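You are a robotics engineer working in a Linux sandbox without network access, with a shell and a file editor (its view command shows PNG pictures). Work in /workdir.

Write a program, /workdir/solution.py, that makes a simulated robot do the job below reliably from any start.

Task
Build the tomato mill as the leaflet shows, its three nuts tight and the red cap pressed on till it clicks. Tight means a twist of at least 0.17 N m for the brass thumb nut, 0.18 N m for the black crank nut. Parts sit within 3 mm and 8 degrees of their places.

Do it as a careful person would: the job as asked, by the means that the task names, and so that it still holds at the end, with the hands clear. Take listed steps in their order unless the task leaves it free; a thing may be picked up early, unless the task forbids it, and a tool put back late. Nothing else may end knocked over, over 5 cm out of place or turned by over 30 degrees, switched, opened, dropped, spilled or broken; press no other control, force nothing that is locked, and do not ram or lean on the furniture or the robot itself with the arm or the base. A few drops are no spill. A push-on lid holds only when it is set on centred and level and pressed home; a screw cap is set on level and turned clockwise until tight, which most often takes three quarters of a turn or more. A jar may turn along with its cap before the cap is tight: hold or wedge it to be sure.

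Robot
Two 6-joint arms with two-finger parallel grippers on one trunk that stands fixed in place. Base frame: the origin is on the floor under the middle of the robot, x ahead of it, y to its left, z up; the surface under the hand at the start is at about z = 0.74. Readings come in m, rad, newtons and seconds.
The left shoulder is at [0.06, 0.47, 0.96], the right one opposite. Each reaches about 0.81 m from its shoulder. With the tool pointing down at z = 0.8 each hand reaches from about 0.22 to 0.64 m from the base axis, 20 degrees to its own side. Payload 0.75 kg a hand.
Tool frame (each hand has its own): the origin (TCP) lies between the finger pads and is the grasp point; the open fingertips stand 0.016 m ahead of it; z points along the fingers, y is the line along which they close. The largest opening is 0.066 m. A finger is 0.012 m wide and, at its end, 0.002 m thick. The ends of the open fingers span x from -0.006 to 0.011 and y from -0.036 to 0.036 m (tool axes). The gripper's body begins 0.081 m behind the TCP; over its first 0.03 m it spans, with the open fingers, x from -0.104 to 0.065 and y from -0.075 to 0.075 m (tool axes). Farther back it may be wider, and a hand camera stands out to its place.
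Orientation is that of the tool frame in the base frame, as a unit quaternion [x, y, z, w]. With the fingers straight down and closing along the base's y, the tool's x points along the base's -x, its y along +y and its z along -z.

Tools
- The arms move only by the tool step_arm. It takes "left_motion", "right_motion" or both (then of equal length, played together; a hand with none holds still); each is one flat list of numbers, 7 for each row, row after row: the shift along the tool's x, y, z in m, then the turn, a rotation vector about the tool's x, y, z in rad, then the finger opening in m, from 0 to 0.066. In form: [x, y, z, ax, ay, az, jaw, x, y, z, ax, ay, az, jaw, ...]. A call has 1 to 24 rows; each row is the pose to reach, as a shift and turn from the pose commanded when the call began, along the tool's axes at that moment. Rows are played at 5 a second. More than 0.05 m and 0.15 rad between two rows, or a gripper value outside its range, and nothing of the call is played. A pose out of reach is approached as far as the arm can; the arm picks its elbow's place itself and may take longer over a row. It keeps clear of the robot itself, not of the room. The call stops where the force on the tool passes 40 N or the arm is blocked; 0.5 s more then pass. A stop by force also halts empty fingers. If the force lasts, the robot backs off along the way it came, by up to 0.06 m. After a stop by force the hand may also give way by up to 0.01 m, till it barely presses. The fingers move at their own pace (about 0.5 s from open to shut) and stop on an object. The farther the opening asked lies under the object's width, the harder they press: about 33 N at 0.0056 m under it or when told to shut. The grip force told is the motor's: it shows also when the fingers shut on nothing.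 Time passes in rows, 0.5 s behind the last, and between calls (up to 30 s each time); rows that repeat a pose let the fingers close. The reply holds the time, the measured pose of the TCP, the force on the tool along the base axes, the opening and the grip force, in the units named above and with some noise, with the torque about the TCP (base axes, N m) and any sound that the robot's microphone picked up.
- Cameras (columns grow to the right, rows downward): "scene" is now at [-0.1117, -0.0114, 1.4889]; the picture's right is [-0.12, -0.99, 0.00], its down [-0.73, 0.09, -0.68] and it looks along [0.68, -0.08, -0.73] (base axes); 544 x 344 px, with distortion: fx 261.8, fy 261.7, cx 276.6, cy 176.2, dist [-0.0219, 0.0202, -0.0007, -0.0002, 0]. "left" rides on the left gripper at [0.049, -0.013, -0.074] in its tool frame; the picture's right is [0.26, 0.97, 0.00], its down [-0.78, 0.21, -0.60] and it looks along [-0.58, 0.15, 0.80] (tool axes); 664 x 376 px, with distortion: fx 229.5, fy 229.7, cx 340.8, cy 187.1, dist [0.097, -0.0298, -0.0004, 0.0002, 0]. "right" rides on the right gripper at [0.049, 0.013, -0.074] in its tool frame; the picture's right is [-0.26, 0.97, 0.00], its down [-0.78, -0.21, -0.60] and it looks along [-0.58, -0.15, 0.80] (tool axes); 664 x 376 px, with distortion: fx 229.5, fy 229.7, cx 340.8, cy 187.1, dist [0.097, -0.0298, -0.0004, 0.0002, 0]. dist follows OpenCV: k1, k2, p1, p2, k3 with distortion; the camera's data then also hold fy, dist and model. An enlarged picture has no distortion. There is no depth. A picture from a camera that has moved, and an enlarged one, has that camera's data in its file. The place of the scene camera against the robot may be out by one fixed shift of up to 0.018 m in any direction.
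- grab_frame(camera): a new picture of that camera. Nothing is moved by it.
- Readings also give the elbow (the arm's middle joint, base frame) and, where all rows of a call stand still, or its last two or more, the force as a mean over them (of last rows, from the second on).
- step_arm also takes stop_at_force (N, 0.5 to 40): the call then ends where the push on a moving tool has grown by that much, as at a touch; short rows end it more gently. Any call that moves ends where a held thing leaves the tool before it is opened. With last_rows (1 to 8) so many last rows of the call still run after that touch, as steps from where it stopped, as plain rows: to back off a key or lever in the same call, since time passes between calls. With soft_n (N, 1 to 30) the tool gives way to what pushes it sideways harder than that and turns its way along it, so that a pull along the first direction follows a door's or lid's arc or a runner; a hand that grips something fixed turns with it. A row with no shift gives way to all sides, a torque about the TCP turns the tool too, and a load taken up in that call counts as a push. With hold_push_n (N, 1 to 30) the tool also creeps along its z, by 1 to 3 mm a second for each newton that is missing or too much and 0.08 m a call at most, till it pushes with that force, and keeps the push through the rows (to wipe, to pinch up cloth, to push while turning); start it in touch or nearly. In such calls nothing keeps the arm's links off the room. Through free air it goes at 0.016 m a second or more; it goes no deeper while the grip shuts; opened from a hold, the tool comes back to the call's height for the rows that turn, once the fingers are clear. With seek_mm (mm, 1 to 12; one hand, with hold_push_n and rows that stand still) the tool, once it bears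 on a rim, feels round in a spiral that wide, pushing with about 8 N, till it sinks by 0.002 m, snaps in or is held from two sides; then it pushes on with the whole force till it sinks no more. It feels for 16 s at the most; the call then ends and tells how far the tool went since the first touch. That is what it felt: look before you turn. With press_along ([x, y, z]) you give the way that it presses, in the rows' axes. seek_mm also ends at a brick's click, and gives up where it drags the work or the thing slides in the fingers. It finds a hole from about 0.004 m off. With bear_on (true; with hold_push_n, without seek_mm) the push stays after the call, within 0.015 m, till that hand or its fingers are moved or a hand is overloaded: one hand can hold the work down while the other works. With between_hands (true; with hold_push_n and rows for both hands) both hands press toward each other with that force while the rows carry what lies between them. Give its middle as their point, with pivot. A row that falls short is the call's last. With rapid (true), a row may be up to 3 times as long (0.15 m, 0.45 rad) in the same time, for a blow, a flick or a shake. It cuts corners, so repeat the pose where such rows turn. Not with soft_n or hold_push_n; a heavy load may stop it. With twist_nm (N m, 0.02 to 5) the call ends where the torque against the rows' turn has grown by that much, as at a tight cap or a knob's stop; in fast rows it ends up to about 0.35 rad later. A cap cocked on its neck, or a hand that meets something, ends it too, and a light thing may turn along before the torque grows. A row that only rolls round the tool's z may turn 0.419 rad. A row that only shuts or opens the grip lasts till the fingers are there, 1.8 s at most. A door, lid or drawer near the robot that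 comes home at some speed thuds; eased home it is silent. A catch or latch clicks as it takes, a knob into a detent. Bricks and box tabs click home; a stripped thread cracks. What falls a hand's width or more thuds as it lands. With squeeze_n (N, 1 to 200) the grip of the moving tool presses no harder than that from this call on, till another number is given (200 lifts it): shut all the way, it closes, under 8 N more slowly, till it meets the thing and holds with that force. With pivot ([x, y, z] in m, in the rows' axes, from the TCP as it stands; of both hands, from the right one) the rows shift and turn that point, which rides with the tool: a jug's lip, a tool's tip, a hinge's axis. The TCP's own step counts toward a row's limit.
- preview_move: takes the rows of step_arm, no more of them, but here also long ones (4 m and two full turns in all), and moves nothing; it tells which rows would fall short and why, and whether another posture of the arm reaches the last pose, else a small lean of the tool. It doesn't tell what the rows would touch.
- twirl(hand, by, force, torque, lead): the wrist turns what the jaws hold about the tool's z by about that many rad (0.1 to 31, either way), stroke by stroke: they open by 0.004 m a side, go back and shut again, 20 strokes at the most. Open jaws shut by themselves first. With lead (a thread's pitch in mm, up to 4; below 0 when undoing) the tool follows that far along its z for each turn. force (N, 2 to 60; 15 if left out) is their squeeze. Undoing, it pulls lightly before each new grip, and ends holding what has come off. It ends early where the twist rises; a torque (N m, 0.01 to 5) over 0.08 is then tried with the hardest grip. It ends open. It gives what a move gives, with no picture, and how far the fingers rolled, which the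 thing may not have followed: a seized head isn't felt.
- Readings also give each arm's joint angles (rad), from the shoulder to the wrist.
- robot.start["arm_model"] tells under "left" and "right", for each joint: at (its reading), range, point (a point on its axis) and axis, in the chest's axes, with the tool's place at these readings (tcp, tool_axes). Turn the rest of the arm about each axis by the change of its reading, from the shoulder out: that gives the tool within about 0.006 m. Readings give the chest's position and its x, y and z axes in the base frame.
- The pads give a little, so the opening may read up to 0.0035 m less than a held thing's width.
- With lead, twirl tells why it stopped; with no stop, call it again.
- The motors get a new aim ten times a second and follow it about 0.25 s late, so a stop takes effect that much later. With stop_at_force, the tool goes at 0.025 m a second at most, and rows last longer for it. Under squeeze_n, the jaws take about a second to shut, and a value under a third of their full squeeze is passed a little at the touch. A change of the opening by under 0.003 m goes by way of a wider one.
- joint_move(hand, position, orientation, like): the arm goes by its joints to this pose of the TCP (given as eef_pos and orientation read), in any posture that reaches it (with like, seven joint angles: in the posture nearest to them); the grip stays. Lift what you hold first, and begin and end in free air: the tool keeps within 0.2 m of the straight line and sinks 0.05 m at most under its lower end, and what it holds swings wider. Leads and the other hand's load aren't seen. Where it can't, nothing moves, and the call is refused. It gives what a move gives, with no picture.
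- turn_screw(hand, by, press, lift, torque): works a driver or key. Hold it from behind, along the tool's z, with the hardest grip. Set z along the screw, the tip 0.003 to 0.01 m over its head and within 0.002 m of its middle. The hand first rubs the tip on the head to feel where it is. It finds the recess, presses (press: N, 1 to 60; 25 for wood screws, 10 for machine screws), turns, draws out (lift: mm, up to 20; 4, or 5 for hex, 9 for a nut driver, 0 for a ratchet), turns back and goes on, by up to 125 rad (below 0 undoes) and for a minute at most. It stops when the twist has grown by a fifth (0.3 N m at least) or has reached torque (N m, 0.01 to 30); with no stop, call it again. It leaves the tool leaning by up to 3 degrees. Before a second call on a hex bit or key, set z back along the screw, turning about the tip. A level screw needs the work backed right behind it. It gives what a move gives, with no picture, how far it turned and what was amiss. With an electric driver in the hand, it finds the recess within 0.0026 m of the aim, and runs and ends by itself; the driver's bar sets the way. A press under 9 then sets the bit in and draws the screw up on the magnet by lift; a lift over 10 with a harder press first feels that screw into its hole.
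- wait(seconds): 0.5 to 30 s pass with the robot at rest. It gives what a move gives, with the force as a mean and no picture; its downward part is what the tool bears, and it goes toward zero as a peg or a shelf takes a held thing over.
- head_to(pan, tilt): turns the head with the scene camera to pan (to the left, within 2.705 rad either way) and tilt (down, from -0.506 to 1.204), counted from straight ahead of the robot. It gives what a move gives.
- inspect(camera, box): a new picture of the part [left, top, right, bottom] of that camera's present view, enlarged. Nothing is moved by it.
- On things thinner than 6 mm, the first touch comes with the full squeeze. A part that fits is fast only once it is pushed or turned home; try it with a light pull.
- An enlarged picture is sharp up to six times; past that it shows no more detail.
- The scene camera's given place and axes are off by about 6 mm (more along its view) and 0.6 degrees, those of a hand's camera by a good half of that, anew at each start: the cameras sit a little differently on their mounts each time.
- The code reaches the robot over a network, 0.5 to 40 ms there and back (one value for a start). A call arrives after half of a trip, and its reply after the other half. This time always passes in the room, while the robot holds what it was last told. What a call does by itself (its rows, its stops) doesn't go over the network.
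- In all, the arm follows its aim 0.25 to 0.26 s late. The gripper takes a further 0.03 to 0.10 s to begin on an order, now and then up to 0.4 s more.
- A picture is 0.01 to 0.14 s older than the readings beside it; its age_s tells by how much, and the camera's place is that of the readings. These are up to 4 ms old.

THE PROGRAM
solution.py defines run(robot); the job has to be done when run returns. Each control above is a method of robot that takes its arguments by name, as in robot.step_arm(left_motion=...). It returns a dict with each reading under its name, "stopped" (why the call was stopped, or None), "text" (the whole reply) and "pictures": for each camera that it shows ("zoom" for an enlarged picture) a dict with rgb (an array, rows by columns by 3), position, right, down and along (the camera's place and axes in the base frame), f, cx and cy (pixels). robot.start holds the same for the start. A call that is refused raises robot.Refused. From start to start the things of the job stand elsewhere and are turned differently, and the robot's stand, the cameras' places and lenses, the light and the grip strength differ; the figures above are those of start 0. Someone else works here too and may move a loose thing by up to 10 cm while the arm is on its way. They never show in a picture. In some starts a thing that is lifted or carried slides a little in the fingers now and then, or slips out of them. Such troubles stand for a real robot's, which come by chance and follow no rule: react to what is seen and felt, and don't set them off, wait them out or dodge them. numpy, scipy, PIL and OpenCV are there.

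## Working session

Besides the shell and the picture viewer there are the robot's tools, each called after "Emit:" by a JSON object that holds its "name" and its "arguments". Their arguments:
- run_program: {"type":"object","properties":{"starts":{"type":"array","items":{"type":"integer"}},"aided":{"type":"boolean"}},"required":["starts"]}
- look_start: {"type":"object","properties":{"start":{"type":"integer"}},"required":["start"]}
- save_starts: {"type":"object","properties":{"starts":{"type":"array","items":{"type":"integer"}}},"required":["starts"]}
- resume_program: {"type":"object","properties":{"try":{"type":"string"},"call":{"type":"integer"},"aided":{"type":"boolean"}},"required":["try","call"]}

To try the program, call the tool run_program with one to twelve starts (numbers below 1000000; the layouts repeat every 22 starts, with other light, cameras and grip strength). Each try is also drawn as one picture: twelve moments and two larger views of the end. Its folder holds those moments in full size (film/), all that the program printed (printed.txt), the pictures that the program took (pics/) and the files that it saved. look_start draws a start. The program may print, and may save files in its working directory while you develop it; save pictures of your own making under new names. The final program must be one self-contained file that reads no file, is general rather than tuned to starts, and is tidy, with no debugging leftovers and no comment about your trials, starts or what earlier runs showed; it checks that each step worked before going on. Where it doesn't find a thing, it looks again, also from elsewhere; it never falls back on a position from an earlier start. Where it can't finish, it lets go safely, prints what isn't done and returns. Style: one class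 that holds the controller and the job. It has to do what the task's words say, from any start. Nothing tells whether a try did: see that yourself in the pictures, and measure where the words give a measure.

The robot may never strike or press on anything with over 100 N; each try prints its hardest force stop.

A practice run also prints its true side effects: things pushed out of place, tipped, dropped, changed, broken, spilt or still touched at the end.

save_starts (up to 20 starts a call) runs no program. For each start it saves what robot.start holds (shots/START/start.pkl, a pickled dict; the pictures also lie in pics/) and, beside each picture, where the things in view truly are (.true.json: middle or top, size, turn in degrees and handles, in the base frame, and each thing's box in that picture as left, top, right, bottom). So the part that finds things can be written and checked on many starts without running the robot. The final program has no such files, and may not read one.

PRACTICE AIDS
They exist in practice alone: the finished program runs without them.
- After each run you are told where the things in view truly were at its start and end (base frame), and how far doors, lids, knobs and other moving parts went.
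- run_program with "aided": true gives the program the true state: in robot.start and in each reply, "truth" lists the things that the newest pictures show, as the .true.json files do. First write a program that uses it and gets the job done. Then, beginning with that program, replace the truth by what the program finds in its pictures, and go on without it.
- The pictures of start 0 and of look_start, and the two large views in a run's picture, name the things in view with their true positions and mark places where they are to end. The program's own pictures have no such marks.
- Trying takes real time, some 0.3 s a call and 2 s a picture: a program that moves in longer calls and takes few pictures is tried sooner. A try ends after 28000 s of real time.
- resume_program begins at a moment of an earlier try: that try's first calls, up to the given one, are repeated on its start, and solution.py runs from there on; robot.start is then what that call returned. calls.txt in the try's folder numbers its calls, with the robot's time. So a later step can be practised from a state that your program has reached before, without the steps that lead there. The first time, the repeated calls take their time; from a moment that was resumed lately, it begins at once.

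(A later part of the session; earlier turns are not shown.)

```bash
cd /workdir; cat src/h_look.py src/g_class.py
```

```text
    # ------------------------------------------------------------ looking

    def middle(self, part):
        return middle_of(part.kind, part.pose)

    def screens_for(self, picture, part):
        """The picture's screens and the parts that may stand between its camera and this part."""
        eye, found = picture.eye[:3, 3], list(picture.screens)
        for other in self.parts.values():
            if other is not part and other.pose is not None and gap_to_line(
                    self.middle(other), eye, self.middle(part)) < girth(part.kind) + girth(other.kind):
                found.append((other.shape, other.pose))
        return found

    def observe(self, picture, part, slips=(0,)):
        """Measures a part in a picture and refines the estimate; None if too little of it can show.

        slips: covariances, from the likeliest on, of what may have happened to the part unseen."""
        pivot = self.middle(part)
        H = self.sensitivity(picture, pivot, part)
        bodies, screens = [(part.shape, part.pose)], self.screens_for(picture, part)
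        prior, enough = H @ self.covariance @ H.T + SHAPE_DOUBT, 14
        if np.trace(prior[:3, :3]) > (2.5 * MM) ** 2 or len(slips) > 1:
            enough = np.clip(0.25 * len(outline(picture, bodies, margin=-2000)[0]), 10, 60)
        if len(outline(picture, bodies, screens)[0]) < enough:
            return None
        prior += depth_doubt(part.kind, pivot - picture.eye[:3, 3])
        priors = [prior + H[:, part.slot] @ (slip + np.zeros((6, 6))) @ H[:, part.slot].T for slip in slips]
        fits = [match(picture, bodies, pivot, prior, screens) for prior in priors]
        likely = [i for i, found in enumerate(fits) if surprise(found, priors[i]) < 30]
        i = max(likely, key=lambda i: merit(fits[i], priors[i]) - (0.03 if part.hand else 0.12) * i, default=None)
        if i is None or fits[i].share < LEAST_SHARE:
            return False
        self.covariance[part.slot, part.slot] += slips[i]
        self.absorb(H, priors[i], fits[i])
        return True

    def observe_all(self, picture):
        """Measures all parts that no hand holds; gives the outcome by their names."""
        return {part.name: self.observe(picture, part)
                for part in sorted(self.lying(), key=lambda part: -KINDS[part.kind].radius)}

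    def groups(self):
        """The parts of the mill that may slide as one, and those that may turn as one, with their doubts."""
        groups = (self.built(), MILL_SLIP), (self.built('rotor'), CRANK_TURN), (self.built(*CRANKED), CRANK_TURN)
        return [(parts, doubt) for parts, doubt in groups if parts]

    def move_group(self, parts, move, doubt):
        """Notes a common move of parts, about the first one's origin, and the doubt about it."""
        origin, G = parts[0].pose[:3, 3], np.zeros((len(self.covariance), 6))
        for part in parts:
            part.pose = nudged(part.pose, move, origin)
            G[part.slot] = lever(origin, part.pose[:3, 3])
        self.covariance += G @ doubt @ G.T

    def jostle(self):
        """Allows for the little that a touch may have moved the mill and turned its crank."""
        for parts, doubt in self.groups():
            self.move_group(parts, np.zeros(6), doubt / 50)

    def track(self, picture, parts, doubt):
        """Lets a group of parts follow a larger move, if a picture shows that they have made one."""
        bodies, names = [(part.shape, part.pose) for part in parts], [part.name for part in parts]
        screens = picture.screens + [(part.shape, part.pose) for part in self.parts.values()
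                                     if part.name not in names and part.pose is not None and (part.hand or part.mounted)]
        seen = outline(picture, bodies, screens)[0]
        if len(seen) < 80:
            return
        pivot = seen.mean(axis=0)
        H = self.sensitivity(picture, pivot, parts[0])
        A, prior = H[:, parts[0].slot], H @ self.covariance @ H.T + 4 * SHAPE_DOUBT
        still, wide = merit(match(picture, bodies, pivot, prior, screens, 1), prior), prior + A @ doubt @ A.T
        if still < 0.72:
            moved = match(picture, bodies, pivot, wide, screens)
            if merit(moved, wide) > max(still + 0.08, LEAST_SHARE):
                self.move_group(parts, doubt @ A.T @ np.linalg.solve(wide, moved.move), doubt / 10)

    def observe_mill(self, picture):
        """Measures the parts of the mill; gives the outcome by their names. Only the head sees the mill whole."""
        for parts, doubt in self.groups():
            if picture.camera == 'scene' or doubt is CRANK_TURN:
                self.track(picture, parts, doubt)
        return {part.name: self.observe(picture, part) for part in self.built()}

    def head_view(self):
        return self.snap('scene', apply(self.parts['stand'].pose, 0.1 * Z), 0.125)

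    def lock_on(self, picture):
        """Matches all parts as one, for a camera whose place is known only roughly."""
        pivot = on_plane(picture, picture.centre, TABLE)
        H = self.sensitivity(picture, pivot)
        prior, bodies = H @ self.covariance @ H.T + HEAD_DOUBT, [(part.shape, part.pose) for part in self.lying()]
        eye, fits = picture.eye, []
        for roll in (-0.09, -0.045, 0, 0.045, 0.09):
            turn = np.r_[0, 0, 0, roll * eye[:3, 2]]
            for score, by in slide(picture, [(shape, nudged(T, turn, pivot)) for shape, T in bodies], 90,
                                   picture.screens, 2):
                fits.append((score, turn + np.r_[eye[:3, :2] @ by * norm(pivot - eye[:3, 3]) / picture.f, 0, 0, 0]))
        fits = [fit([picture], bodies, pivot, prior, picture.screens, (20, 12, 8, 6, 4, 3), start)
                for _, start in sorted(fits, key=lambda pair: -pair[0])[:5]]
        found = max(fits, key=lambda found: found.share * found.count ** 0.3, default=None)
        if found and found.share > 0.3:
            blunt = np.linalg.inv(np.linalg.inv(found.information) + spread(3, 3, 3, 0.7, 0.7, 0.7))
            self.absorb(H, prior, found._replace(information=blunt))
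            return True
        return False

    def find_mount(self, hand, pictures):
        """Measures where a hand's camera sits against its fingers."""
        mount, bodies = camera_mount(hand), [(fingers(self.arms[hand].opening), np.eye(4))]
        for picture in pictures:
            picture.eye = mount
        prior, pivot = spread(3, 3, 3, 0.3, 0.3, 0.3), mount[:3, 3]
        starts = [np.r_[mount[:3, :3] @ np.r_[by * 0.09 / picture.f, depth], 0, 0, 0]
                  for picture in pictures[:3] for _, by in slide(picture, bodies, 25, count=1)
                  for depth in (-0.005, 0, 0.005)]
        best = max((fit(pictures, bodies, pivot, prior, (), (8, 6, 4, 3, 2), start) for start in starts),
                   key=lambda found: found.share)
        self.arms[hand].mount = inv(nudged(np.eye(4), best.move, pivot)) @ mount
        return best.share

    def tie(self, part, support, doubt):
        """Lets a part share the errors of the part that it sits on."""
        A = lever(support.pose[:3, 3], part.pose[:3, 3])
        self.covariance[part.slot] = A @ self.covariance[support.slot]
        self.covariance[:, part.slot] = self.covariance[:, support.slot] @ A.T
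        self.covariance[part.slot, part.slot] += doubt

    def follow_stand(self, last):
        """Lets what is mounted go along with the stand, which has moved from the pose last."""
        stand = self.parts['stand']
        for part in self.built():
            if part is not stand:
                part.pose = stand.pose @ inv(last) @ part.pose
                self.tie(part, stand, SEAT_DOUBT)

    def lay(self, part, T, doubt):
        """Notes that a part lies on the table at about the pose T, give or take doubt (mm)."""
        rest = rest_of(part.kind, T)
        axis = 0 if abs(rest[2, 2]) > 0.99 else 2
        part.pose = pose(rot_z(heading(T[:3, axis]) - heading(rest[:3, axis])), [*T[:2, 3], TABLE]) @ rest
        self.forget(part.slot, spread(doubt, doubt, 0.2, 0.1, 0.1, min(doubt, 4) if KINDS[part.kind].turn or axis else 0.1))

    def sorted_out(self, picture):
        """The picture sorted by colour, with the furniture and the known parts struck out."""
        picture.screens += [(part.shape, part.pose) for part in self.lying()] + [(self.furniture[-1], np.eye(4))]
        sort_colours(picture)
        return picture

    def scan_table(self):
        """Enlarged head pictures that cover the table."""
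        return [self.sorted_out(self.snap('scene', np.array([0.41, y, TABLE]), 0.22)) for y in (0.36, 0.0, -0.38)]

    def find_leaflet(self):
        picture = self.snap('scene')
        sort_colours(picture)
        self.furniture = [DECK, leaflet_block(picture)]

    def adopt(self, part, find):
        """Takes a find into the estimate."""
        self.lay(part, find.pose, 30)
        H = self.sensitivity(find.picture, self.middle(part), part)
        self.absorb(H, H @ self.covariance @ H.T + SHAPE_DOUBT,
                    Fit(np.zeros(6), np.linalg.inv(spread(3, 3, 3, 2, 2, 2)), 1, 1))

    def discover(self, part, pictures, ways):
        """Searches colour-sorted pictures for a part that lies in one of the given ways."""
        find = spot(pictures, part.kind, ways)
        if find.score < LEAST_SCORE:
            return False
        self.adopt(part, find)
        for picture in pictures:
            picture.unexplained &= ~covered(picture, [(part.shape, part.pose)])
        return True

    def examine(self, part):
        """Looks at a part on the table from close by; tells whether it is there, and notes how it lies."""
        hand = min(SIDE, key=lambda hand: norm(self.middle(part) - shoulder(hand)))
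        self.park(OTHER[hand])
        self.post_camera(hand, part, self.middle(part), 0.7)
        picture = self.close_up(hand, part, 0.025)
        picture.screens = self.screens_for(picture, part)
        find, part.pose = recognise(picture, part.kind, self.middle(part)), None
        if find:
            self.adopt(part, find)
            self.observe(picture, part)
        return find is not None

    def survey(self):
        """Finds the parts with the head, then learns both arms' errors by looking at them from all over."""
        for hand in SIDE:
            self.follow(hand, [self.arms[hand].q, PARKED])
        self.read(self.robot.head_to(pan=0.0, tilt=0.87))
        self.find_leaflet()
        tiles = self.scan_table()
        for part in sorted(self.parts.values(), key=lambda part: -KINDS[part.kind].radius):
            self.discover(part, tiles, [np.eye(4)])
        pictures = []
        for hand, arm in self.arms.items():
            seen = []
            for place, *angles in SURVEY:
                self.follow(hand, [arm.q, self.joints(hand, pointing(hand, place * np.array([1, SIDE[hand], 1]), *angles))])
                seen.append(self.snap(hand))
            self.follow(hand, [arm.q, PARKED])
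            self.find_mount(hand, seen)
            locked = 0
            for picture in (seen[i] for i in (6, 3, 4, 5, 2, 1, 0)):
                locked += locked < 3 and self.lock_on(self.placed(picture))
                if locked:
                    self.observe_all(picture)
            pictures += seen
            self.loosen(hand)
        # A second pass, from the first one's result, is free of its errors of linearisation.
        for arm in self.arms.values():
            self.forget(arm.slot, np.diag(np.diag(ARM_DOUBT) * np.r_[[0.1] * 6, [1] * 18]))
        self.forget(self.head.slot, HEAD_DOUBT / 10)
        for part in self.lying():
            self.lay(part, part.pose, 3)
        outcomes = [self.observe_all(self.placed(picture)) for picture in pictures + tiles]
        for part in self.lying():
            seen = [outcome[part.name] for outcome in outcomes]
            if seen.count(True) <= seen.count(False):
                part.pose = None
        self.find_leaflet()

    def close_up(self, hand, part, margin=0.012):
        return self.snap(hand, self.middle(part), girth(part.kind) + margin)

    def look_at(self, hand, part, margin=0.012):
        """Measures a part in an enlarged picture of a hand's camera."""
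        return self.observe(self.close_up(hand, part, margin), part)

    def search_views(self):
        """Pictures to search in: those of the head, then those of each hand from all over the table."""
        for hand in SIDE:
            self.park(hand)
        yield self.scan_table()
        for hand in SIDE:
            for place, *angles in SURVEY[1:]:
                self.travel(hand, pointing(hand, place * np.array([1, SIDE[hand], 1]), *angles))
                yield [self.sorted_out(self.snap(hand))]
            self.park(hand)

    def regain(self, part):
        """Finds a part again, anywhere on the table; one that is not there may still be on the mill."""
        last, mounted = part.pose, part.mounted
        part.pose, part.mounted = None, False
        try:
            found = any(self.discover(part, pictures, rests(part.kind)) and self.examine(part)
                        for pictures in self.search_views())
        finally:
            if part.pose is None and mounted:
                part.pose, part.mounted = last, True
        if not found and not mounted:
            raise Hopeless('the %s is nowhere to be seen' % part.name)
        if part.kind == 'stand' and last is not None:
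            part.pose = max(part.pose @ spins(np.pi), key=lambda T: T[:3, 0] @ last[:3, 0])
            self.follow_stand(last)
        elif part.mounted:
            self.tie(part, self.parts[SEATS[part.name].support], LOOSE_DOUBT)

# ---------------------------------------------------------------- the controller and the job

class Trouble(Exception):
    """A step did not go as it should."""


class Hopeless(Trouble):
    """A thorough search has come to nothing."""


class Astray(Trouble):
    """A part is not where it was thought to be."""

    def __init__(self, part, how):
        super().__init__('the %s %s' % (part.name, how))
        self.part = part


class MillBuilder:
    """Drives the arms, keeps the estimate of the scene, and builds the mill step by step."""

    def __init__(self, robot):
        self.robot = robot
        self.covariance = np.zeros((0, 0))
        self.head = SimpleNamespace(error=np.zeros(6), slot=self.new_slot(HEAD_DOUBT))
        self.arms = {hand: SimpleNamespace(
            q=None, aim=None, jaw=OPEN, opening=OPEN, force=None, twist=None, held=None,
            mount=camera_mount(hand), error=np.zeros(len(ARM_DOUBT)), slot=self.new_slot(ARM_DOUBT),
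            looked_from=np.zeros(6), drive=DRIVE.copy(),
            drive_doubt=np.array([np.diag(row ** 2) for row in DRIVE_DOUBT]))
            for hand in SIDE}
        self.parts = {name: SimpleNamespace(
            name=name, kind=kind, shape=SHAPES[kind], pose=None, slot=self.new_slot(np.eye(6)),
            hand=None, in_hand=None, source=None, fitter=None, mounted=False, visited=[])
            for name, kind in PARTS.items()}
        self.furniture, self.worker, self.sound = [DECK], 'right', ''
        self.lenses, self.undone = robot.start['pictures'], [*SEATS, 'last turn of the crank']
        self.read(robot.start)
        for arm in self.arms.values():
            arm.aim = arm.q

    # ------------------------------------------------------------ the estimate

    def new_slot(self, doubt):
        first = len(self.covariance)
        self.covariance = np.pad(self.covariance, (0, len(doubt)))
        self.covariance[first:, first:] = doubt
        return slice(first, first + len(doubt))

    def forget(self, slot, doubt):
        self.covariance[slot], self.covariance[:, slot] = 0, 0
        self.covariance[slot, slot] = doubt

    def read(self, reply):
        """Takes in a reply's readings; the tool's pose is told more finely than the joint angles."""
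        weights = np.array([6, 6, 6, 1, 1, 1.0])
        for hand, arm in self.arms.items():
            q = np.delete(np.array(reply[hand + '_joint angles']), 2)
            told = pose(Rotation.from_quat(reply[hand + '_orientation']).as_matrix(), reply[hand + '_eef_pos'])
            J = jacobian(hand, q) * weights[:, None]
            arm.q = q + np.linalg.solve(J.T @ J + np.eye(6), J.T @ (weights * twist(forward(hand, q), told)))
            arm.opening, arm.force = reply[hand + '_opening'], np.array(reply[hand + '_contact_force'])
            arm.twist = -told[:3, 2] @ reply[hand + '_ft_torque']
        self.sound = reply.get('heard') or self.sound
        self.carry()
        return reply

    def carry(self):
        """Lets the held parts follow their hands."""
        for hand, arm in self.arms.items():
            if arm.held:
                arm.held.pose = self.tool(hand) @ arm.held.in_hand

    def loads(self, hand, q, push=np.zeros(3)):
        held = self.arms[hand].held
        return joint_loads(hand, q, -push - (KINDS[held.kind].weight * Z if held else 0))

    def tool(self, hand, q=None):
        """The true pose of the tool at the joint readings q, or as it stands."""
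        arm = self.arms[hand]
        q = arm.q if q is None else q
        offsets, flex, base, tip, local = np.split(arm.error, ERROR_GROUPS)
        return nudged(shift(base) @ forward(hand, q + offsets + flex * self.loads(hand, q)) @ shift(tip), local)

    def joints(self, hand, T):
        """The joint readings at which the tool truly has the pose T; None if it cannot get there."""
        offsets, flex, base, tip, local = np.split(self.arms[hand].error, ERROR_GROUPS)
        true = inverse(hand, shift(-base) @ nudged(T, -local) @ shift(-tip))
        if np.isnan(true).any():
            return None
        q = true - offsets - flex * self.loads(hand, true - offsets)
        q = true - offsets - flex * self.loads(hand, q)
        q[5] = wrap(q[5])
        return q if np.all((q > JOINT_LOW) & (q < JOINT_HIGH)) else None

    def snap(self, camera, point=None, radius=None):
        """A picture, of the whole view or enlarged about a point of the room."""
        native = self.lenses[camera]
        size = np.array(native['rgb'].shape[1::-1])
        middle, half = size / 2, size / 2
        if point is not None:
            seen = apply(inv(self.head.pose if camera == 'scene' else self.tool(camera) @ self.arms[camera].mount),
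                         point)
            depth = max(seen[2], 0.03)
            slope = np.clip(seen[:2] / depth, -1.4, 1.4)
            slope *= 1 + native['dist'][0] * (slope @ slope) + native['dist'][1] * (slope @ slope) ** 2
            half = size / size[1] * np.clip(native['f'] * radius / depth, size[1] / 12, size[1] / 2)
            middle = np.clip(native['f'] * slope + [native['cx'], native['cy']], half, size - half)
        box = [int(round(value)) for value in (*(middle - half), *(middle + half))]
        shot = self.robot.inspect(camera=camera, box=box)['pictures']['zoom']
        picture = make_picture(shot['rgb'], shot['f'], (shot['cx'], shot['cy']), None)
        picture.camera, picture.arms = camera, {hand: (arm.q, arm.opening) for hand, arm in self.arms.items()}
        if camera == 'scene':
            axes = Rotation.from_matrix(np.c_[shot['right'], shot['down'], shot['along']]).as_matrix()
            self.head.pose = picture.told = pose(axes, shot['position'])
            self.covariance[self.head.slot, self.head.slot] += HEAD_DOUBT / 1000
        return self.placed(picture)

    def placed(self, picture):
        """Gives a picture its camera's pose and its screens as they are estimated now."""
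        picture.screens = []
        for hand, (q, opening) in picture.arms.items():
            picture.screens.append((fingers(opening), self.tool(hand, q)))
            if hand == picture.camera:
                picture.eye = self.tool(hand, q) @ self.arms[hand].mount
            else:
                picture.screens.append((Shape(balls=[self.balls(hand, q, opening)[2 * len(FINGER_BALLS):]]), np.eye(4)))
        if picture.camera == 'scene':
            picture.eye = nudged(picture.told, self.head.error)
        return picture

    def arm_columns(self, hand, q, pivot):
        """How each error of an arm moves its tool about the pivot."""
        # What the model of the arm leaves unexplained holds only near the posture in which it was seen.
        arm = self.arms[hand]
        local, kept = slice(arm.slot.stop - 6, arm.slot.stop), np.exp(-norm((q - arm.looked_from) * POSTURE_SCALE))
        arm.looked_from = q
        arm.error[-6:] *= kept
        self.covariance[local] *= kept
        self.covariance[:, local] *= kept
        self.covariance[local, local] += (1 - kept ** 2) * ARM_DOUBT[-6:, -6:]
        self.carry()
        T, J = self.tool(hand, q), jacobian(hand, q + arm.error[:6])
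        return lever(T[:3, 3], pivot) @ np.c_[J, J * self.loads(hand, q), np.eye(6, 3), np.eye(6, 3) @ T[:3, :3], np.eye(6)]

    def sensitivity(self, picture, pivot, part=None):
        """How each error of the estimate moves a part, about the pivot, against a picture's camera.

        A held part's own error is a move about the pads, in the tool's axes."""
        H = np.zeros((6, len(self.covariance)))
        if part and part.hand:
            H[:, self.arms[part.hand].slot] = self.arm_columns(part.hand, picture.arms[part.hand][0], pivot)
            T = self.tool(part.hand)
            H[:, part.slot] = lever(apply(T, PADS), pivot) @ np.kron(np.eye(2), T[:3, :3])
        elif part:
            H[:, part.slot] = lever(part.pose[:3, 3], pivot)
        if picture.camera == 'scene':
            picture.eye = nudged(picture.told, self.head.error)
            H[:, self.head.slot] = -lever(picture.eye[:3, 3], pivot)
        else:
            H[:, self.arms[picture.camera].slot] -= self.arm_columns(picture.camera, picture.arms[picture.camera][0], pivot)
            self.placed(picture)
        return H

    def absorb(self, H, prior, found):
        """The Kalman update for a fit that was made with this prior."""
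        gain = self.covariance @ H.T @ np.linalg.inv(prior)
        self.covariance -= gain @ (prior - np.linalg.inv(np.linalg.inv(prior) + found.information)) @ gain.T
        self.covariance = (self.covariance + self.covariance.T) / 2
        change = gain @ found.move
        for owner in (self.head, *self.arms.values()):
            owner.error += change[owner.slot]
        for part in self.parts.values():
            if part.hand:
                part.in_hand = nudged(part.in_hand, change[part.slot], PADS)
            elif part.pose is not None:
                part.pose = nudged(part.pose, change[part.slot])
        self.carry()

    def lying(self):
        """The parts whose place is known and that no hand holds."""
        return [part for part in self.parts.values() if part.pose is not None and not part.hand]

    def loose(self):
        """The parts on the table that are still to be mounted."""
        return [part for part in self.lying() if not part.mounted and part.kind != 'stand']

    def built(self, *kinds):
        """The parts of the mill so far, or those of some kinds."""
        return [part for part in self.lying() if part.mounted and (part.kind in kinds or not kinds)]
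```

```bash
cd /workdir; cat src/j_move.py src/f_find.py; cat dev/wrap.py
```

```text
    # ------------------------------------------------------------ moving

    def drive_terms(self, hand, q, way, push=np.zeros(3)):
        loads = self.loads(hand, q, push)
        return np.c_[loads, np.ones(6), way * (1 + 0.36 * np.abs(loads))]

    def aim_for(self, hand, q, way, push=np.zeros(3)):
        """The aim that brings the joints to the readings q: it lies beyond by the sag and the friction."""
        return q + (self.drive_terms(hand, q, way, push) * self.arms[hand].drive).sum(axis=1)

    def send(self, hand, aims, **options):
        """Plays one row for each aim of the joints."""
        arm = self.arms[hand]
        for i in range(0, len(aims), 24):
            back = inv(forward(hand, arm.aim))
            steps = [back @ forward(hand, aim) for aim in aims[i:i + 24]]
            rows = [float(value) for T in steps for value in (*T[:3, 3], *rotvec(T[:3, :3]), arm.jaw)]
            try:
                reply = self.read(self.robot.step_arm(**{hand + '_motion': rows}, **options))
            except self.robot.Refused as refusal:
                raise Trouble('the %s arm refused to move: %s' % (hand, refusal))
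            arm.aim = arm.q if reply['stopped'] else aims[i:i + 24][-1]
            if reply['stopped']:
                break
        return reply

    def lead(self, hand, aims, free=False):
        """Goes through aims in rows that are short enough. In free air a flick of the roll frees the wrist at the end."""
        rows = [self.arms[hand].aim]
        for aim in aims + ([aims[-1] - FLICK, aims[-1] + FLICK, aims[-1]] if free else []):
            step = twist(forward(hand, rows[-1]), forward(hand, aim))
            rows += list(np.linspace(rows[-1], aim, int(max(norm(step[:3]) / 0.046, norm(step[3:]) / 0.14)) + 2)[1:])
        return self.send(hand, rows[1:])

    def play(self, hand, path, free=True):
        """Leads a hand through a list of joint readings."""
        arm = self.arms[hand]
        first, steps = arm.q, np.diff([arm.q] + path, axis=0)
        ways = np.sign(steps) * (np.abs(steps) > 2e-4)
        reply = self.lead(hand, [self.aim_for(hand, q, way) for q, way in zip(path, ways)], free)
        if free and not reply['stopped'] and arm.force[2] < BEARING:
            self.learn_drive(hand, ways[-1], np.abs(arm.q - first) < 4e-4)
        return reply

    def learn_drive(self, hand, way, stuck):
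        """Refines the sag and friction of the wrist and of each moved joint from how far they lie short of their aim."""
        arm = self.arms[hand]
        terms, lag = self.drive_terms(hand, arm.q, way), arm.aim - arm.q + way * stuck * ~WRIST * 1.5e-3
        for j in np.flatnonzero(WRIST | (way != 0)):
            doubt = arm.drive_doubt[j] + DRIVE_DRIFT
            gain = doubt @ terms[j] / (terms[j] @ doubt @ terms[j] + DRIVE_NOISE ** 2)
            arm.drive[j] += gain * np.clip(lag[j] - terms[j] @ arm.drive[j], -0.008, 0.008)
            arm.drive_doubt[j] = doubt - np.outer(gain, terms[j] @ doubt)
        arm.drive[:, 2] = np.clip(arm.drive[:, 2], 0, 0.012)

    def renew_aim(self, hand):
        """Sets the robot's command to the aim again; a touch or a limit may have shifted it unnoticed."""
        aim = self.arms[hand].aim
        T = forward(hand, aim)
        with suppress(self.robot.Refused):
            self.read(self.robot.joint_move(hand=hand, position=T[:3, 3].tolist(), like=np.insert(aim, 2, 0).tolist(),
                                            orientation=Rotation.from_matrix(T[:3, :3]).as_quat().tolist()))

    def in_steps(self, hand, corners, pace):
        """Joint readings along straight joint moves between corners, with the tool at most pace apart."""
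        path = []
        for a, b in zip(corners, corners[1:]):
            T = [forward(hand, q) for q in np.linspace(a, b, 4)]
            steps = np.array([twist(A, B) for A, B in zip(T, T[1:])])
            path += list(np.linspace(a, b, int(3 * max(norm(steps[:, :3]).max() / pace,
                                                       norm(steps[:, 3:]).max() / 0.13)) + 2)[1:])
        return path

    def unhindered(self, hand, reply):
        if reply['stopped']:
            raise Trouble('the %s arm was stopped: %s' % (hand, reply['stopped']))
        return reply

    def run_through(self, hand, path, free=True):
        """Plays a path that should meet nothing."""
        return self.unhindered(hand, self.play(hand, path, free))

    def follow(self, hand, corners):
        self.run_through(hand, self.in_steps(hand, corners, 0.025 if self.arms[hand].held else 0.04), False)
        self.renew_aim(hand)

    def reachable(self, hand, T):
        q = self.joints(hand, T)
        if q is None:
            raise Trouble('the %s arm cannot reach %s' % (hand, T[:3, 3].round(3)))
        return q

    def travel(self, hand, goal):
        """Takes the tool to a pose by a planned way, with the other arm out of the way."""
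        self.follow(hand, self.route(hand, self.reachable(hand, goal)))

    def park(self, hand):
        if np.abs(self.arms[hand].q - PARKED).max() > 0.1:
            self.follow(hand, self.route(hand, PARKED))

    def post_camera(self, hand, part, focus, least_dip):
        self.set_jaw(hand, OPEN)
        self.follow(hand, self.route(hand, self.choose_lookout(hand, part, focus, least_dip)))

    def line(self, hand, goal, pace):
        """Joint readings that lead the tool straight to a pose."""
        start = self.tool(hand)
        way = twist(start, goal)
        count = int(max(norm(way[:3]) / pace, norm(way[3:]) / 0.08)) + 1
        return [self.reachable(hand, nudged(start, way * (i + 1) / count)) for i in range(count)]

    def glide(self, hand, goal, pace=0.01, free=True):
        return self.run_through(hand, self.line(hand, goal, pace), free)

    def loosen(self, hand):
        """Rocks every joint a little, which teaches the controller their friction."""
        for sign in (1, 1, -1, -1, 1, -1):
            self.play(hand, [self.arms[hand].q + sign * 0.012 * np.array([1, 1, -1, 1, 1, 1])])

    def miss(self, hand, goal, points):
        """How far the tool is off a goal, in units of the finest steps, and how the joints change that.

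        It is counted at points given in the tool's frame, and as a turn."""
        T = self.tool(hand)
        A = np.vstack([lever(T[:3, 3], p)[:3] / FINE[:3, None] / len(points) ** 0.5 for p in apply(T, points)]
                      + [np.eye(6)[3:] / FINE[3:, None]])
        return A @ twist(T, goal), A @ jacobian(hand, self.arms[hand].q + self.arms[hand].error[:6])

    def correction(self, hand, goal, points):
        """Joint readings nearer to a goal; small errors are left to the wrist, which sticks the least."""
        miss, J = self.miss(hand, goal, points)
        options = []
        for large in product((0, 1), repeat=3):
            used = J * [*large, 1, 1, 1]
            step = np.linalg.solve(used.T @ used + 400 * np.eye(6), used.T @ miss)
            options.append((norm(miss - used @ step) ** 2 + 2.5 * sum(large), self.arms[hand].q + step))
        return min(options, key=lambda option: option[0])[1]

    def settle(self, hand, goal, slack, points=(PADS,), free=True):
        """Brings the tool to a nearby pose, within slack times the finest steps it can make."""
        for tries in range(7):
            if np.abs(self.miss(hand, goal, points)[0]).max() < slack:
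                return
            if free and self.arms[hand].force[2] > BEARING:
                goal = shift(MM * Z) @ goal
            if free and tries == 3:
                self.renew_aim(hand)
            self.run_through(hand, [self.correction(hand, goal, points)], free)

    def steer(self, hand, goals, points, step=np.zeros(6), free=False):
        """The aims of the large joints go on by a step, and the wrist leads the tool through nearby goals."""
        arm, aims = self.arms[hand], []
        last, gain = arm.q, 0.7 if len(goals) == 1 else 1.0
        for goal in goals:
            miss, J = self.miss(hand, goal, points)
            turn = np.linalg.solve(J[:, 3:].T @ J[:, 3:] + 400 * np.eye(3), J[:, 3:].T @ miss)
            q = arm.q + step + np.r_[0, 0, 0, gain * turn]
            aims.append(np.where(WRIST, self.aim_for(hand, q, np.clip((q - last) / 0.002, -1, 1)), arm.aim + step))
            last = q
        self.unhindered(hand, self.lead(hand, aims, free))
        if free:
            self.learn_drive(hand, np.zeros(6), False)

    def push_down(self, hand, q, push):
        """Aims so that the tool, held up at the joint readings q, presses down with about this force."""
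        way = np.sign(-jacobian(hand, q)[2].round(1))
        self.unhindered(hand, self.send(hand, [self.aim_for(hand, q, way, -push * Z)]))

    def relax(self, hand):
        """Takes the push out of an arm."""
        self.play(hand, [self.arms[hand].q], False)
        self.renew_aim(hand)

    def roll(self, hand, to, jaw, pace=0.41, **options):
        """Sets the fingers, then turns only the last joint, clockwise as the angle rises."""
        arm = self.arms[hand]
        arm.jaw, to = jaw, SIDE[hand] * to
        rolls = np.linspace(arm.aim[5], to, int(abs(to - arm.aim[5]) / pace) + 2)
        return self.send(hand, [np.r_[arm.aim[:5], roll] for roll in rolls], **options)

    def set_jaw(self, hand, opening):
        self.arms[hand].jaw = float(np.clip(opening, 0, OPEN))
        return self.send(hand, [self.arms[hand].aim])
# ---------------------------------------------------------------- finding things on the table

Find = namedtuple('Find', 'pose score fit picture')


def ground(picture, stride=1):
    """The point of the table's plane behind each pixel."""
    v, u = np.indices(picture.size[::-1])[:, ::stride, ::stride]
    return on_plane(picture, np.dstack([u, v]), TABLE)


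def over_table(P):
    return np.all((P[..., :2] > TABLE_AREA[0]) & (P[..., :2] < TABLE_AREA[1]), axis=-1)


def covered(picture, bodies):
    """The pixels in and right beside the bodies."""
    P = ground(picture, 3)
    mask = np.zeros(P.shape[:2], bool)
    for shape, T in bodies:
        mask |= hidden(shape, apply(inv(T), P.reshape(-1, 3) - MM * Z), apply(inv(T), picture.eye[:3, 3]),
                       -MM).reshape(mask.shape)
    mask = cv2.dilate(mask.astype(np.uint8), np.ones((3, 3), np.uint8))
    return cv2.resize(mask, None, fx=3, fy=3, interpolation=cv2.INTER_NEAREST)[:picture.size[1], :picture.size[0]] > 0


def sort_colours(picture):
    """Gives a picture a mask for each colour, and one of the table's pixels that nothing known explains."""
    picture.unexplained = over_table(ground(picture)) & ~covered(picture, picture.screens)
    log = np.log(cv2.GaussianBlur(picture.rgb.astype(np.float32), (0, 0), 1.0) + 8)
    log -= np.median(log[picture.unexplained], axis=0) if picture.unexplained.any() else 0
    tints = (log[..., 0] - log[..., 1], log[..., 2] - log[..., 1], log[..., 1])
    picture.colours = {name: np.all([(low < tint) & (tint < high) for tint, (low, high) in zip(tints, ranges)], axis=0)
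                       for name, ranges in COLOURS.items()}


def patches(pictures, kind):
    """Places where a part's colour gathers, the strongest first."""
    found = []
    for picture in pictures:
        scale = picture.f / project(picture, on_plane(picture, picture.size / 2, TABLE))[1]
        mask = (picture.colours[kind.colour] & picture.unexplained).astype(np.float32)
        width = max(1.5, 0.22 * kind.radius * scale)
        density, around = (cv2.GaussianBlur(cv2.pyrDown(mask), (0, 0), k * width) for k in (1, 2.5))
        density -= around * (2.0 if kind.radius < 0.02 else 0.0)
        for v, u in np.argwhere((density > 0.025) & (density >= cv2.dilate(density, np.ones((5, 5), np.uint8)))):
            uv = 2.0 * np.array([u, v])
            room = min(*uv, *(picture.size - uv)) / (kind.radius * scale + 10)
            found.append((density[v, u] * min(room, 1), picture, on_plane(picture, uv, TABLE + 0.015)))
    return sorted(found, key=lambda patch: -patch[0])


def sweep(picture, name, point, rest):
    """The best pose near a point, or None, for a kind of part that lies on the table in the given way."""
    kind, best = KINDS[name], (0.0, None)
    period, centre = kind.turn if abs(rest[2, 2]) > 0.99 else 2 * np.pi, middle_of(name, rest)
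    reach = int((0.6 * kind.radius + 0.5 * min(kind.height, 0.05) + 0.006) * picture.f / project(picture, point)[1])
    for yaw in np.arange(0, period, 0.12 if kind.radius > 0.1 else 0.2) if period else [0.0]:
        T = shift([*point[:2], TABLE]) @ spin(yaw) @ shift(-centre * [1, 1, 0]) @ rest
        for score, by in slide(picture, [(SHAPES[name], T)], min(reach, 120), picture.screens, 1):
            if score > best[0]:
                middle = np.r_[point[:2], TABLE + centre[2] * 2 / 3]
                best = score, shift(on_plane(picture, project(picture, middle)[0] + by, middle[2]) - middle) @ T
    return best[1]


def refine(picture, name, T):
    """A part's pose on the table near T, how well the picture agrees with it, and the last fit."""
    if T is None:
        return Find(None, 0.0, None, picture)
    shape = SHAPES[name]
    turns = np.arange(-16, 17) * 0.035 if KINDS[name].turn or abs(T[2, 2]) < 0.99 else [0.0]
    for prior in spread(8, 8, 0.3, 0.3, 0.3, 6), spread(3, 3, 1.5, 1, 1, 3):
        T = max((nudged(T, np.r_[0, 0, 0, 0, 0, a], middle_of(name, T)) for a in turns),
                key=lambda turned: agreement(picture, [(shape, turned)], picture.screens))
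        found = match(picture, [(shape, T)], T[:3, 3], prior, picture.screens, 1)
        T = nudged(T, found.move)
    shown, whole = outline(picture, [(shape, T)], picture.screens), outline(picture, [(shape, T)], margin=-1000)
    score = agreement(picture, [(shape, T)], picture.screens) * min(1.0, 1.3 * len(shown[0]) / max(len(whole[0]), 1))
    return Find(T, score, found, picture)


def recognise(picture, name, point):
    """The find of a part in a close picture, whichever way it lies; None if it is not there."""
    poses = [T for T in (sweep(picture, name, point, rest) for rest in rests(name)) if T is not None]
    poses += [nudged(T, np.r_[0, 0, 0, 0, 0, np.pi], middle_of(name, T)) for T in poses if abs(T[2, 2]) < 0.1]
    finds = [find for find in (refine(picture, name, T) for T in poses)
             if find.score > LEAST_SCORE and find.fit.share > LEAST_SHARE]
    return max(finds, key=lambda find: find.fit.count * (find.fit.share + find.score - 0.8), default=None)


def spot(pictures, name, ways):
    """The best find of a kind of part in colour-sorted pictures, lying in one of the given ways."""
    tried, best = [], Find(None, 0.0, None, None)
    for _, picture, point in patches(pictures, KINDS[name]):
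        if len(tried) == 10 or best.score > 0.5:
            break
        if all(norm(point - other) > 0.4 * KINDS[name].radius + 0.004 for other in tried):
            tried.append(point)
            finds = [refine(picture, name, sweep(picture, name, point, rest)) for rest in ways]
            best = max([best] + finds, key=lambda find: find.score)
    return best


def leaflet_block(picture):
    """The standing leaflet as an obstacle: a slab behind the lower edge of the white patch at the back."""
    P = ground(picture)
    white = picture.colours['white'] & (P[..., 0] > 0.62) & (P[..., 0] < 1.1) & (np.abs(P[..., 1]) < 0.75)
    white = cv2.morphologyEx(white.astype(np.uint8), cv2.MORPH_CLOSE, np.ones((5, 5), np.uint8))
    count, labels, stats, _ = cv2.connectedComponentsWithStats(cv2.morphologyEx(white, cv2.MORPH_OPEN, np.ones((7, 7))))
    ends = np.array([[0.71, -0.7], [0.71, 0.7]])
    if count > 1:
        sheet = labels == 1 + stats[1:, cv2.CC_STAT_AREA].argmax()
        hull = cv2.convexHull(P[sheet][:, :2].astype(np.float32))[:, 0]
        hull = cv2.approxPolyDP(hull, 0.012, True)[:, 0]
        sides = [np.array(side) for side in zip(hull, np.roll(hull, 1, axis=0)) if abs(side[0][1] - side[1][1]) > 0.2]
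        ends = min(sides, key=lambda side: side[:, 0].mean(), default=ends)
    along = unit(ends[1] - ends[0])
    ends = ends + np.outer([-0.02, 0.02], along)
    corners = np.vstack([ends - [0.005, 0], ends + [0.1, 0]]) / MM
    return block(np.vstack([at_height(corners, TABLE / MM), at_height(corners + [50, 0], TABLE / MM + 280)]))


"""Development wrapper: traces, overlays, checkpoints."""
import sys,pickle,time,functools,traceback,os,glob
sys.path.insert(0,'/workdir/dev')
from data import *
class Proxy:
    def __init__(s,robot,n=0): s.r=robot; s.n=n; s.start=robot.start; s.Refused=robot.Refused; s.clock=0; s.last=None; s.truth={}; s.heard=None
    def __getattr__(s,name):
        f=getattr(s.r,name)
        def call(**k):
            s.n+=1; r=f(**k); s.last=r; s.clock=r.get('clock',s.clock)
            if r.get('truth'): s.truth=r['truth']
            if s.heard: s.heard(name,k,r)
            return r
        return call
def fmt(x):
    if isinstance(x,SimpleNamespace): return getattr(x,'name',getattr(x,'camera','ns'))
    if isinstance(x,np.ndarray): return str((x[:3,3]*1000).round(1)) if x.shape==(4,4) else str(x.round(3)) if x.size<8 else 'arr'
    if isinstance(x,Grasp): return 'G(tilt %.2f)'%x.tilt
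    if isinstance(x,Transfer): return 'T(%.1f %s %s)'%(x.cost,x.hand,fmt(x.grasp))
    if isinstance(x,float): return '%.4f'%x
    if callable(x) or isinstance(x,(list,tuple)): return '.'
    return str(x)
def mmdeg(x): return np.r_[x[:3]*1000,np.degrees(x[3:])].round(1)
TRACED='survey lay_out move_aside drag_stand fetch mount pick put_down approach insert regain screw start_nut press back_off align_crank examine stand_up turn_crank slide_out centre_rotor'.split()
SAVED='survey lay_out fetch mount'.split()
class Dev(MillBuilder):
    overlays=True; verbose=True
    def setup(s):
        s.trace=[]; s.out=open('log.txt','a'); s.depth=0; s.quiet=False; s.robot.heard=s.heard; os.makedirs('ov',exist_ok=True)
    def renew_aim(s,hand):
        n=s.robot.n; q=s.arms[hand].q; last=s.robot.last; super().renew_aim(hand); d=(s.arms[hand].q-q)*1000
        if s.robot.last is last: s.log('SYNC refused')
        elif np.abs(d).max()>12: s.log('sync',d.round())
    def heard(s,name,k,r):
        if name=='inspect': return
        extra=[l for l in r['text'].split('\n') if l and not l.startswith(('left','right','chest','head','clock','truth','stops so'))]
        if r.get('stopped') or extra: s.log('!',' / '.join(extra)[:300],[a for a in r if not a.startswith(('left','right','chest','head','clock','truth','stop','text','pictures'))])
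        s.trace.append((s.robot.n,{a:b for a,b in k.items() if 'motion' not in a},{h:s.arms[h].aim for h in SIDE},{a:b for a,b in r.items() if a not in('text','pictures','truth')}))
    def log(s,*a): print('%4d %6.1f'%(s.robot.n,s.robot.clock),'  '*s.depth+' '.join(str(x) for x in a),file=s.out,flush=True)
    def save(s,label,**extra):
        d={k:v for k,v in vars(s).items() if k not in('robot','out','lenses','pending','trace')}
        d['lenses']={c:{k:v for k,v in L.items()} for c,L in s.lenses.items()}
        pickle.dump((d,extra),open('ck_%04d_%s.pkl'%(s.robot.n,label.replace(' ','_')),'wb'))
    def flush(s):
        p=getattr(s,'pending',None); s.pending=None
        if p and s.overlays and not s.quiet and p.tried:
            s.placed(p); im=cv2.resize(p.rgb[:,:,::-1],None,fx=1.5,fy=1.5,interpolation=cv2.INTER_CUBIC)
            for part,ok in p.tried:
                if part.pose is not None: draw(p,[(part.shape,part.pose)],s.screens_for(p,part),scale=1.5,im=im,pixels=6,colour=((0,255,255) if part.hand else (255,255,0)) if ok else (0,0,255))
            cv2.imwrite('ov/%04d_%s.jpg'%(p.n,p.camera),im,[cv2.IMWRITE_JPEG_QUALITY,88])
            s.log('see',p.camera[0],'; '.join(p.notes))
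    def snap(s,*a):
        s.flush(); p=super().snap(*a); p.tried=[]; p.notes=[]; p.n=s.robot.n; s.pending=p; return p
    def read(s,reply):
        s.flush(); return super().read(reply)
    def absorb(s,H,prior,found):
        s.found=found; super().absorb(H,prior,found)
    def observe(s,picture,part,*a):
        s.found=None; old=mill.match; got=[]
        def spy(*a,**k): got.append(old(*a,**k)); return got[-1]
        mill.match=spy
        try: r=super().observe(picture,part,*a)
        finally: mill.match=old
        if got and not s.quiet:
            f=s.found or max(got,key=lambda g:g.share); picture.tried.append((part,r)); mv=mmdeg(f.move)
            picture.notes.append('%s%s%s %.2f/%d %s'%('' if r else 'NO ',part.kind,'*%d'%[g is f for g in got].index(True) if len(got)>1 else '',f.share,f.count,' '.join('%g'%v for v in mv) if np.abs(mv).max()>0.75 else ''))
        return r
    def settle(s,hand,goal,slack,points=(PADS,),free=True):
        n=s.robot.n; r=super().settle(hand,goal,slack,points,free); T=s.tool(hand)
        s.log('settle',s.robot.n-n,mmdeg(np.r_[np.mean(apply(T,points)-apply(goal,points),axis=0),twist(goal,T)[3:]])); return r
    def survey(s):
        s.quiet=True; super().survey(); s.quiet=False
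    def offs(s,p):
        T=p.pose; G=s.seat(p); return 'off %s tilt %.1f yaw %.1f'%(((T-G)[:3,3]*1000).round(1),np.degrees(angle(T[:3,2],Z)),np.degrees(wrap(heading(T[:3,0])-heading(G[:3,0]),np.pi/2)))
    def sits(s,p):
        r=super().sits(p); s.flush(); s.log('SITS' if r else 'NOT SITS',p.name,s.offs(p)); return r
    def roll(s,hand,to,jaw,*a,**k):
        q=s.arms[hand].q[5]; r=super().roll(hand,to,jaw,*a,**k); A=s.arms[hand]
        if getattr(s,'tight',None) is not None: s.tight.append('%.2f|%.1f|%.1f'%(A.twist,A.opening*1000,norm((s.tool(hand)-s.tight0)[:2,3])*1000))
        elif jaw==0: s.log('roll %.2f'%(SIDE[hand]*(A.q[5]-q)),k,'twist %.2f'%A.twist,s.state(hand),[s.offs(p) for p in s.parts.values() if p.kind in('brass','black') and p.mounted and norm((p.pose-s.tool(hand))[:3,3])<0.04])
        return r
    def tighten(s,hand,limit):
        s.tight=[]; s.tight0=s.tool(hand)
        try: r=super().tighten(hand,limit)
        finally: s.log('TIGHTEN',' '.join(s.tight)); s.tight=None
        s.log('borne %.2f'%r); return r
    def haul(s,hand,by):
        s.hauling=[s.tool(hand)]; r=super().haul(hand,by); s.log('HAUL',hand,(by*1000).round(),' '.join(s.hauling[1:])); s.hauling=None; return r
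    def move_group(s,parts,move,doubt):
        if np.any(move): s.log('GROUP',parts[0].name,mmdeg(move))
        super().move_group(parts,move,doubt)
    def send(s,hand,aims,**k):
        r=super().send(hand,aims,**k)
        A=s.arms[hand]
        if getattr(s,'pressing',0): s.log(s.state(hand))
        if getattr(s,'hauling',0): s.hauling.append('%.0f,%.0f,%.0f|%.0f|%.0f,%.0f'%(*((s.tool(hand)-s.hauling[0])[:3,3]*1000),(A.aim-A.q)[0]*1000,norm(A.force[:2]),A.force[2]))
        return r
    def press(s,hand):
        s.pressing=1
        try: return super().press(hand)
        finally: s.pressing=0
    def state(s,hand):
        a=s.arms[hand]; t=''
        if a.held and a.held.name in SEATS and s.parts[SEATS[a.held.name].support].mounted: t=s.offs(a.held)
        return t+' F %s w %.1f'%(a.force.round(1),a.opening*1000)
    def steer(s,hand,goals,points,step=np.zeros(6),free=False):
        r=super().steer(hand,goals,points,step,free); p=s.arms[hand].held
        if p: T=p.pose; G=s.seat(p); s.trail=getattr(s,'trail',[])+['%s%.1f,%.1f,%.1f|%.0f'%('W' if len(goals)>1 else 'v' if step.any() else '',*((T-G)[:3,3]*1000),s.arms[hand].force[2])]
        return r
    def sink(s,hand,*a,**k):
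        s.trail=['sink '+s.state(hand)+' ::']
        try: super().sink(hand,*a,**k)
        finally: s.log(' '.join(s.trail),'::',s.state(hand))
    def look_at_seat(s,hand):
        super().look_at_seat(hand); s.flush(); s.log('seen',s.state(hand))
    def examine(s,part):
        old=mill.refine; got=[]; point=s.middle(part)
        def spy(picture,name,T):
            f=old(picture,name,T); got.append(f); s.lastpic=(picture,name,point); return f
        mill.refine=spy
        try: r=super().examine(part)
        finally: mill.refine=old
        if not got: return r
        p,name,point=s.lastpic; pickle.dump((dict(rgb=p.rgb,f=p.f,centre=p.centre,eye=p.eye,screens=p.screens),name,point),open('ex_%04d.pkl'%s.robot.n,'wb'))
        s.log('EXAMINED',part.name,['%.2f/%d a%.2f'%(f.fit.share,f.fit.count,f.score) if f.fit else None for f in got],None if part.pose is None else part.pose[2,:3].round(1)); return r
    def finish(s):
        s.flush(); pickle.dump(s.trace,open('trace.pkl','wb')); s.log('END cpu %.0f'%time.process_time())
def traced(name):
    f=getattr(Dev,name,None)
    if f is None: return
    def g(s,*a,**k):
        s.flush(); s.log(name,*[fmt(x) for x in a if name not in('sink','feel_round') or isinstance(x,float)]); s.depth+=1; t=time.process_time()
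        try: r=f(s,*a,**k)
        except Trouble as e:
            if not getattr(e,'told',0): s.log('TROUBLE',type(e).__name__,e); e.told=1
            raise
        finally: s.flush(); s.depth-=1
        if r is not None and not isinstance(r,np.ndarray): s.log('->',fmt(r))
        if name in SAVED: s._pic=None; s.save(name+''.join('_'+x.name for x in a if isinstance(x,SimpleNamespace)),result=r if isinstance(r,Transfer) else None,args=[x for x in a if isinstance(x,(str,np.ndarray))])
        return r
    setattr(Dev,name,g)
for n in TRACED: traced(n)
def begin(robot,ck=None):
    if ck:
        f=glob.glob('/workdir/runs/'+ck+'*')[-1]; d,extra=pickle.load(open(f,'rb')); m=Dev.__new__(Dev); vars(m).update(d); m.robot=Proxy(robot,int(f.split('ck_')[1][:4])); m.extra=extra
        for p in m.parts.values(): p.shape=SHAPES[p.kind]; vars(p).setdefault('hand',None)
    else: m=Dev(Proxy(robot))
    m.setup(); return m
```

```bash
cd /workdir; cat runs/036_start45/printed.txt | head -60; wc -l runs/036_start45/log.txt; grep -n "Trouble\|take_hold\|pick" runs/036_start45/log.txt | head -80
```

```text
Trouble: the bridge is not between the fingers
Trouble: the bridge is not between the fingers
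Trouble: the bridge is not between the fingers
Trouble: the first brass nut is not where it was
Trouble: the second brass nut is not between the fingers
Trouble: the second brass nut is not between the fingers
Trouble: the second brass nut is not between the fingers
Trouble: the stand is not where it was pulled to
Trouble: the bridge is not between the fingers
Trouble: the bridge is not between the fingers
Trouble: the bridge is not between the fingers
Trouble: the bridge is not between the fingers
Trouble: the bridge is not between the fingers
Astray('the bridge is not between the fingers')
undone ['bridge', 'first brass nut', 'second brass nut', 'crank', 'black nut', 'grip', 'cap', 'last turn of the crank']
417 runs/036_start45/log.txt
6:  68  100.3     pick bridge right G(tilt 0.15)
22:  92  139.6     pick bridge right G(tilt 0.15)
38: 115  171.1     pick bridge right G(tilt -0.20)
54: 139  203.7     pick first brass nut left G(tilt 0.45)
68: 160  230.9     pick first brass nut left G(tilt 0.30)
80: 182  260.8     pick second brass nut right G(tilt 0.45)
96: 212  301.0     pick second brass nut right G(tilt 0.45)
112: 236  332.6     pick second brass nut right G(tilt 1.00)
187: 350  492.4     pick bowl left G(tilt 0.00)
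229: 436  595.9     pick hopper right G(tilt 0.00)
261: 496  663.6     pick sieve left G(tilt 0.15)
290: 550  728.8     pick rotor left G(tilt 0.30)
326: 615  806.4     pick bridge right G(tilt 0.45)
343: 641  842.5     pick bridge right G(tilt 0.00)
360: 666  876.5     pick bridge right G(tilt 0.00)
377: 690  908.1     pick bridge right G(tilt 0.15)
394: 716  942.0     pick bridge right G(tilt 0.15)
411:  File "mill", line 1916, in pick
412:  File "mill", line 1910, in take_hold
```

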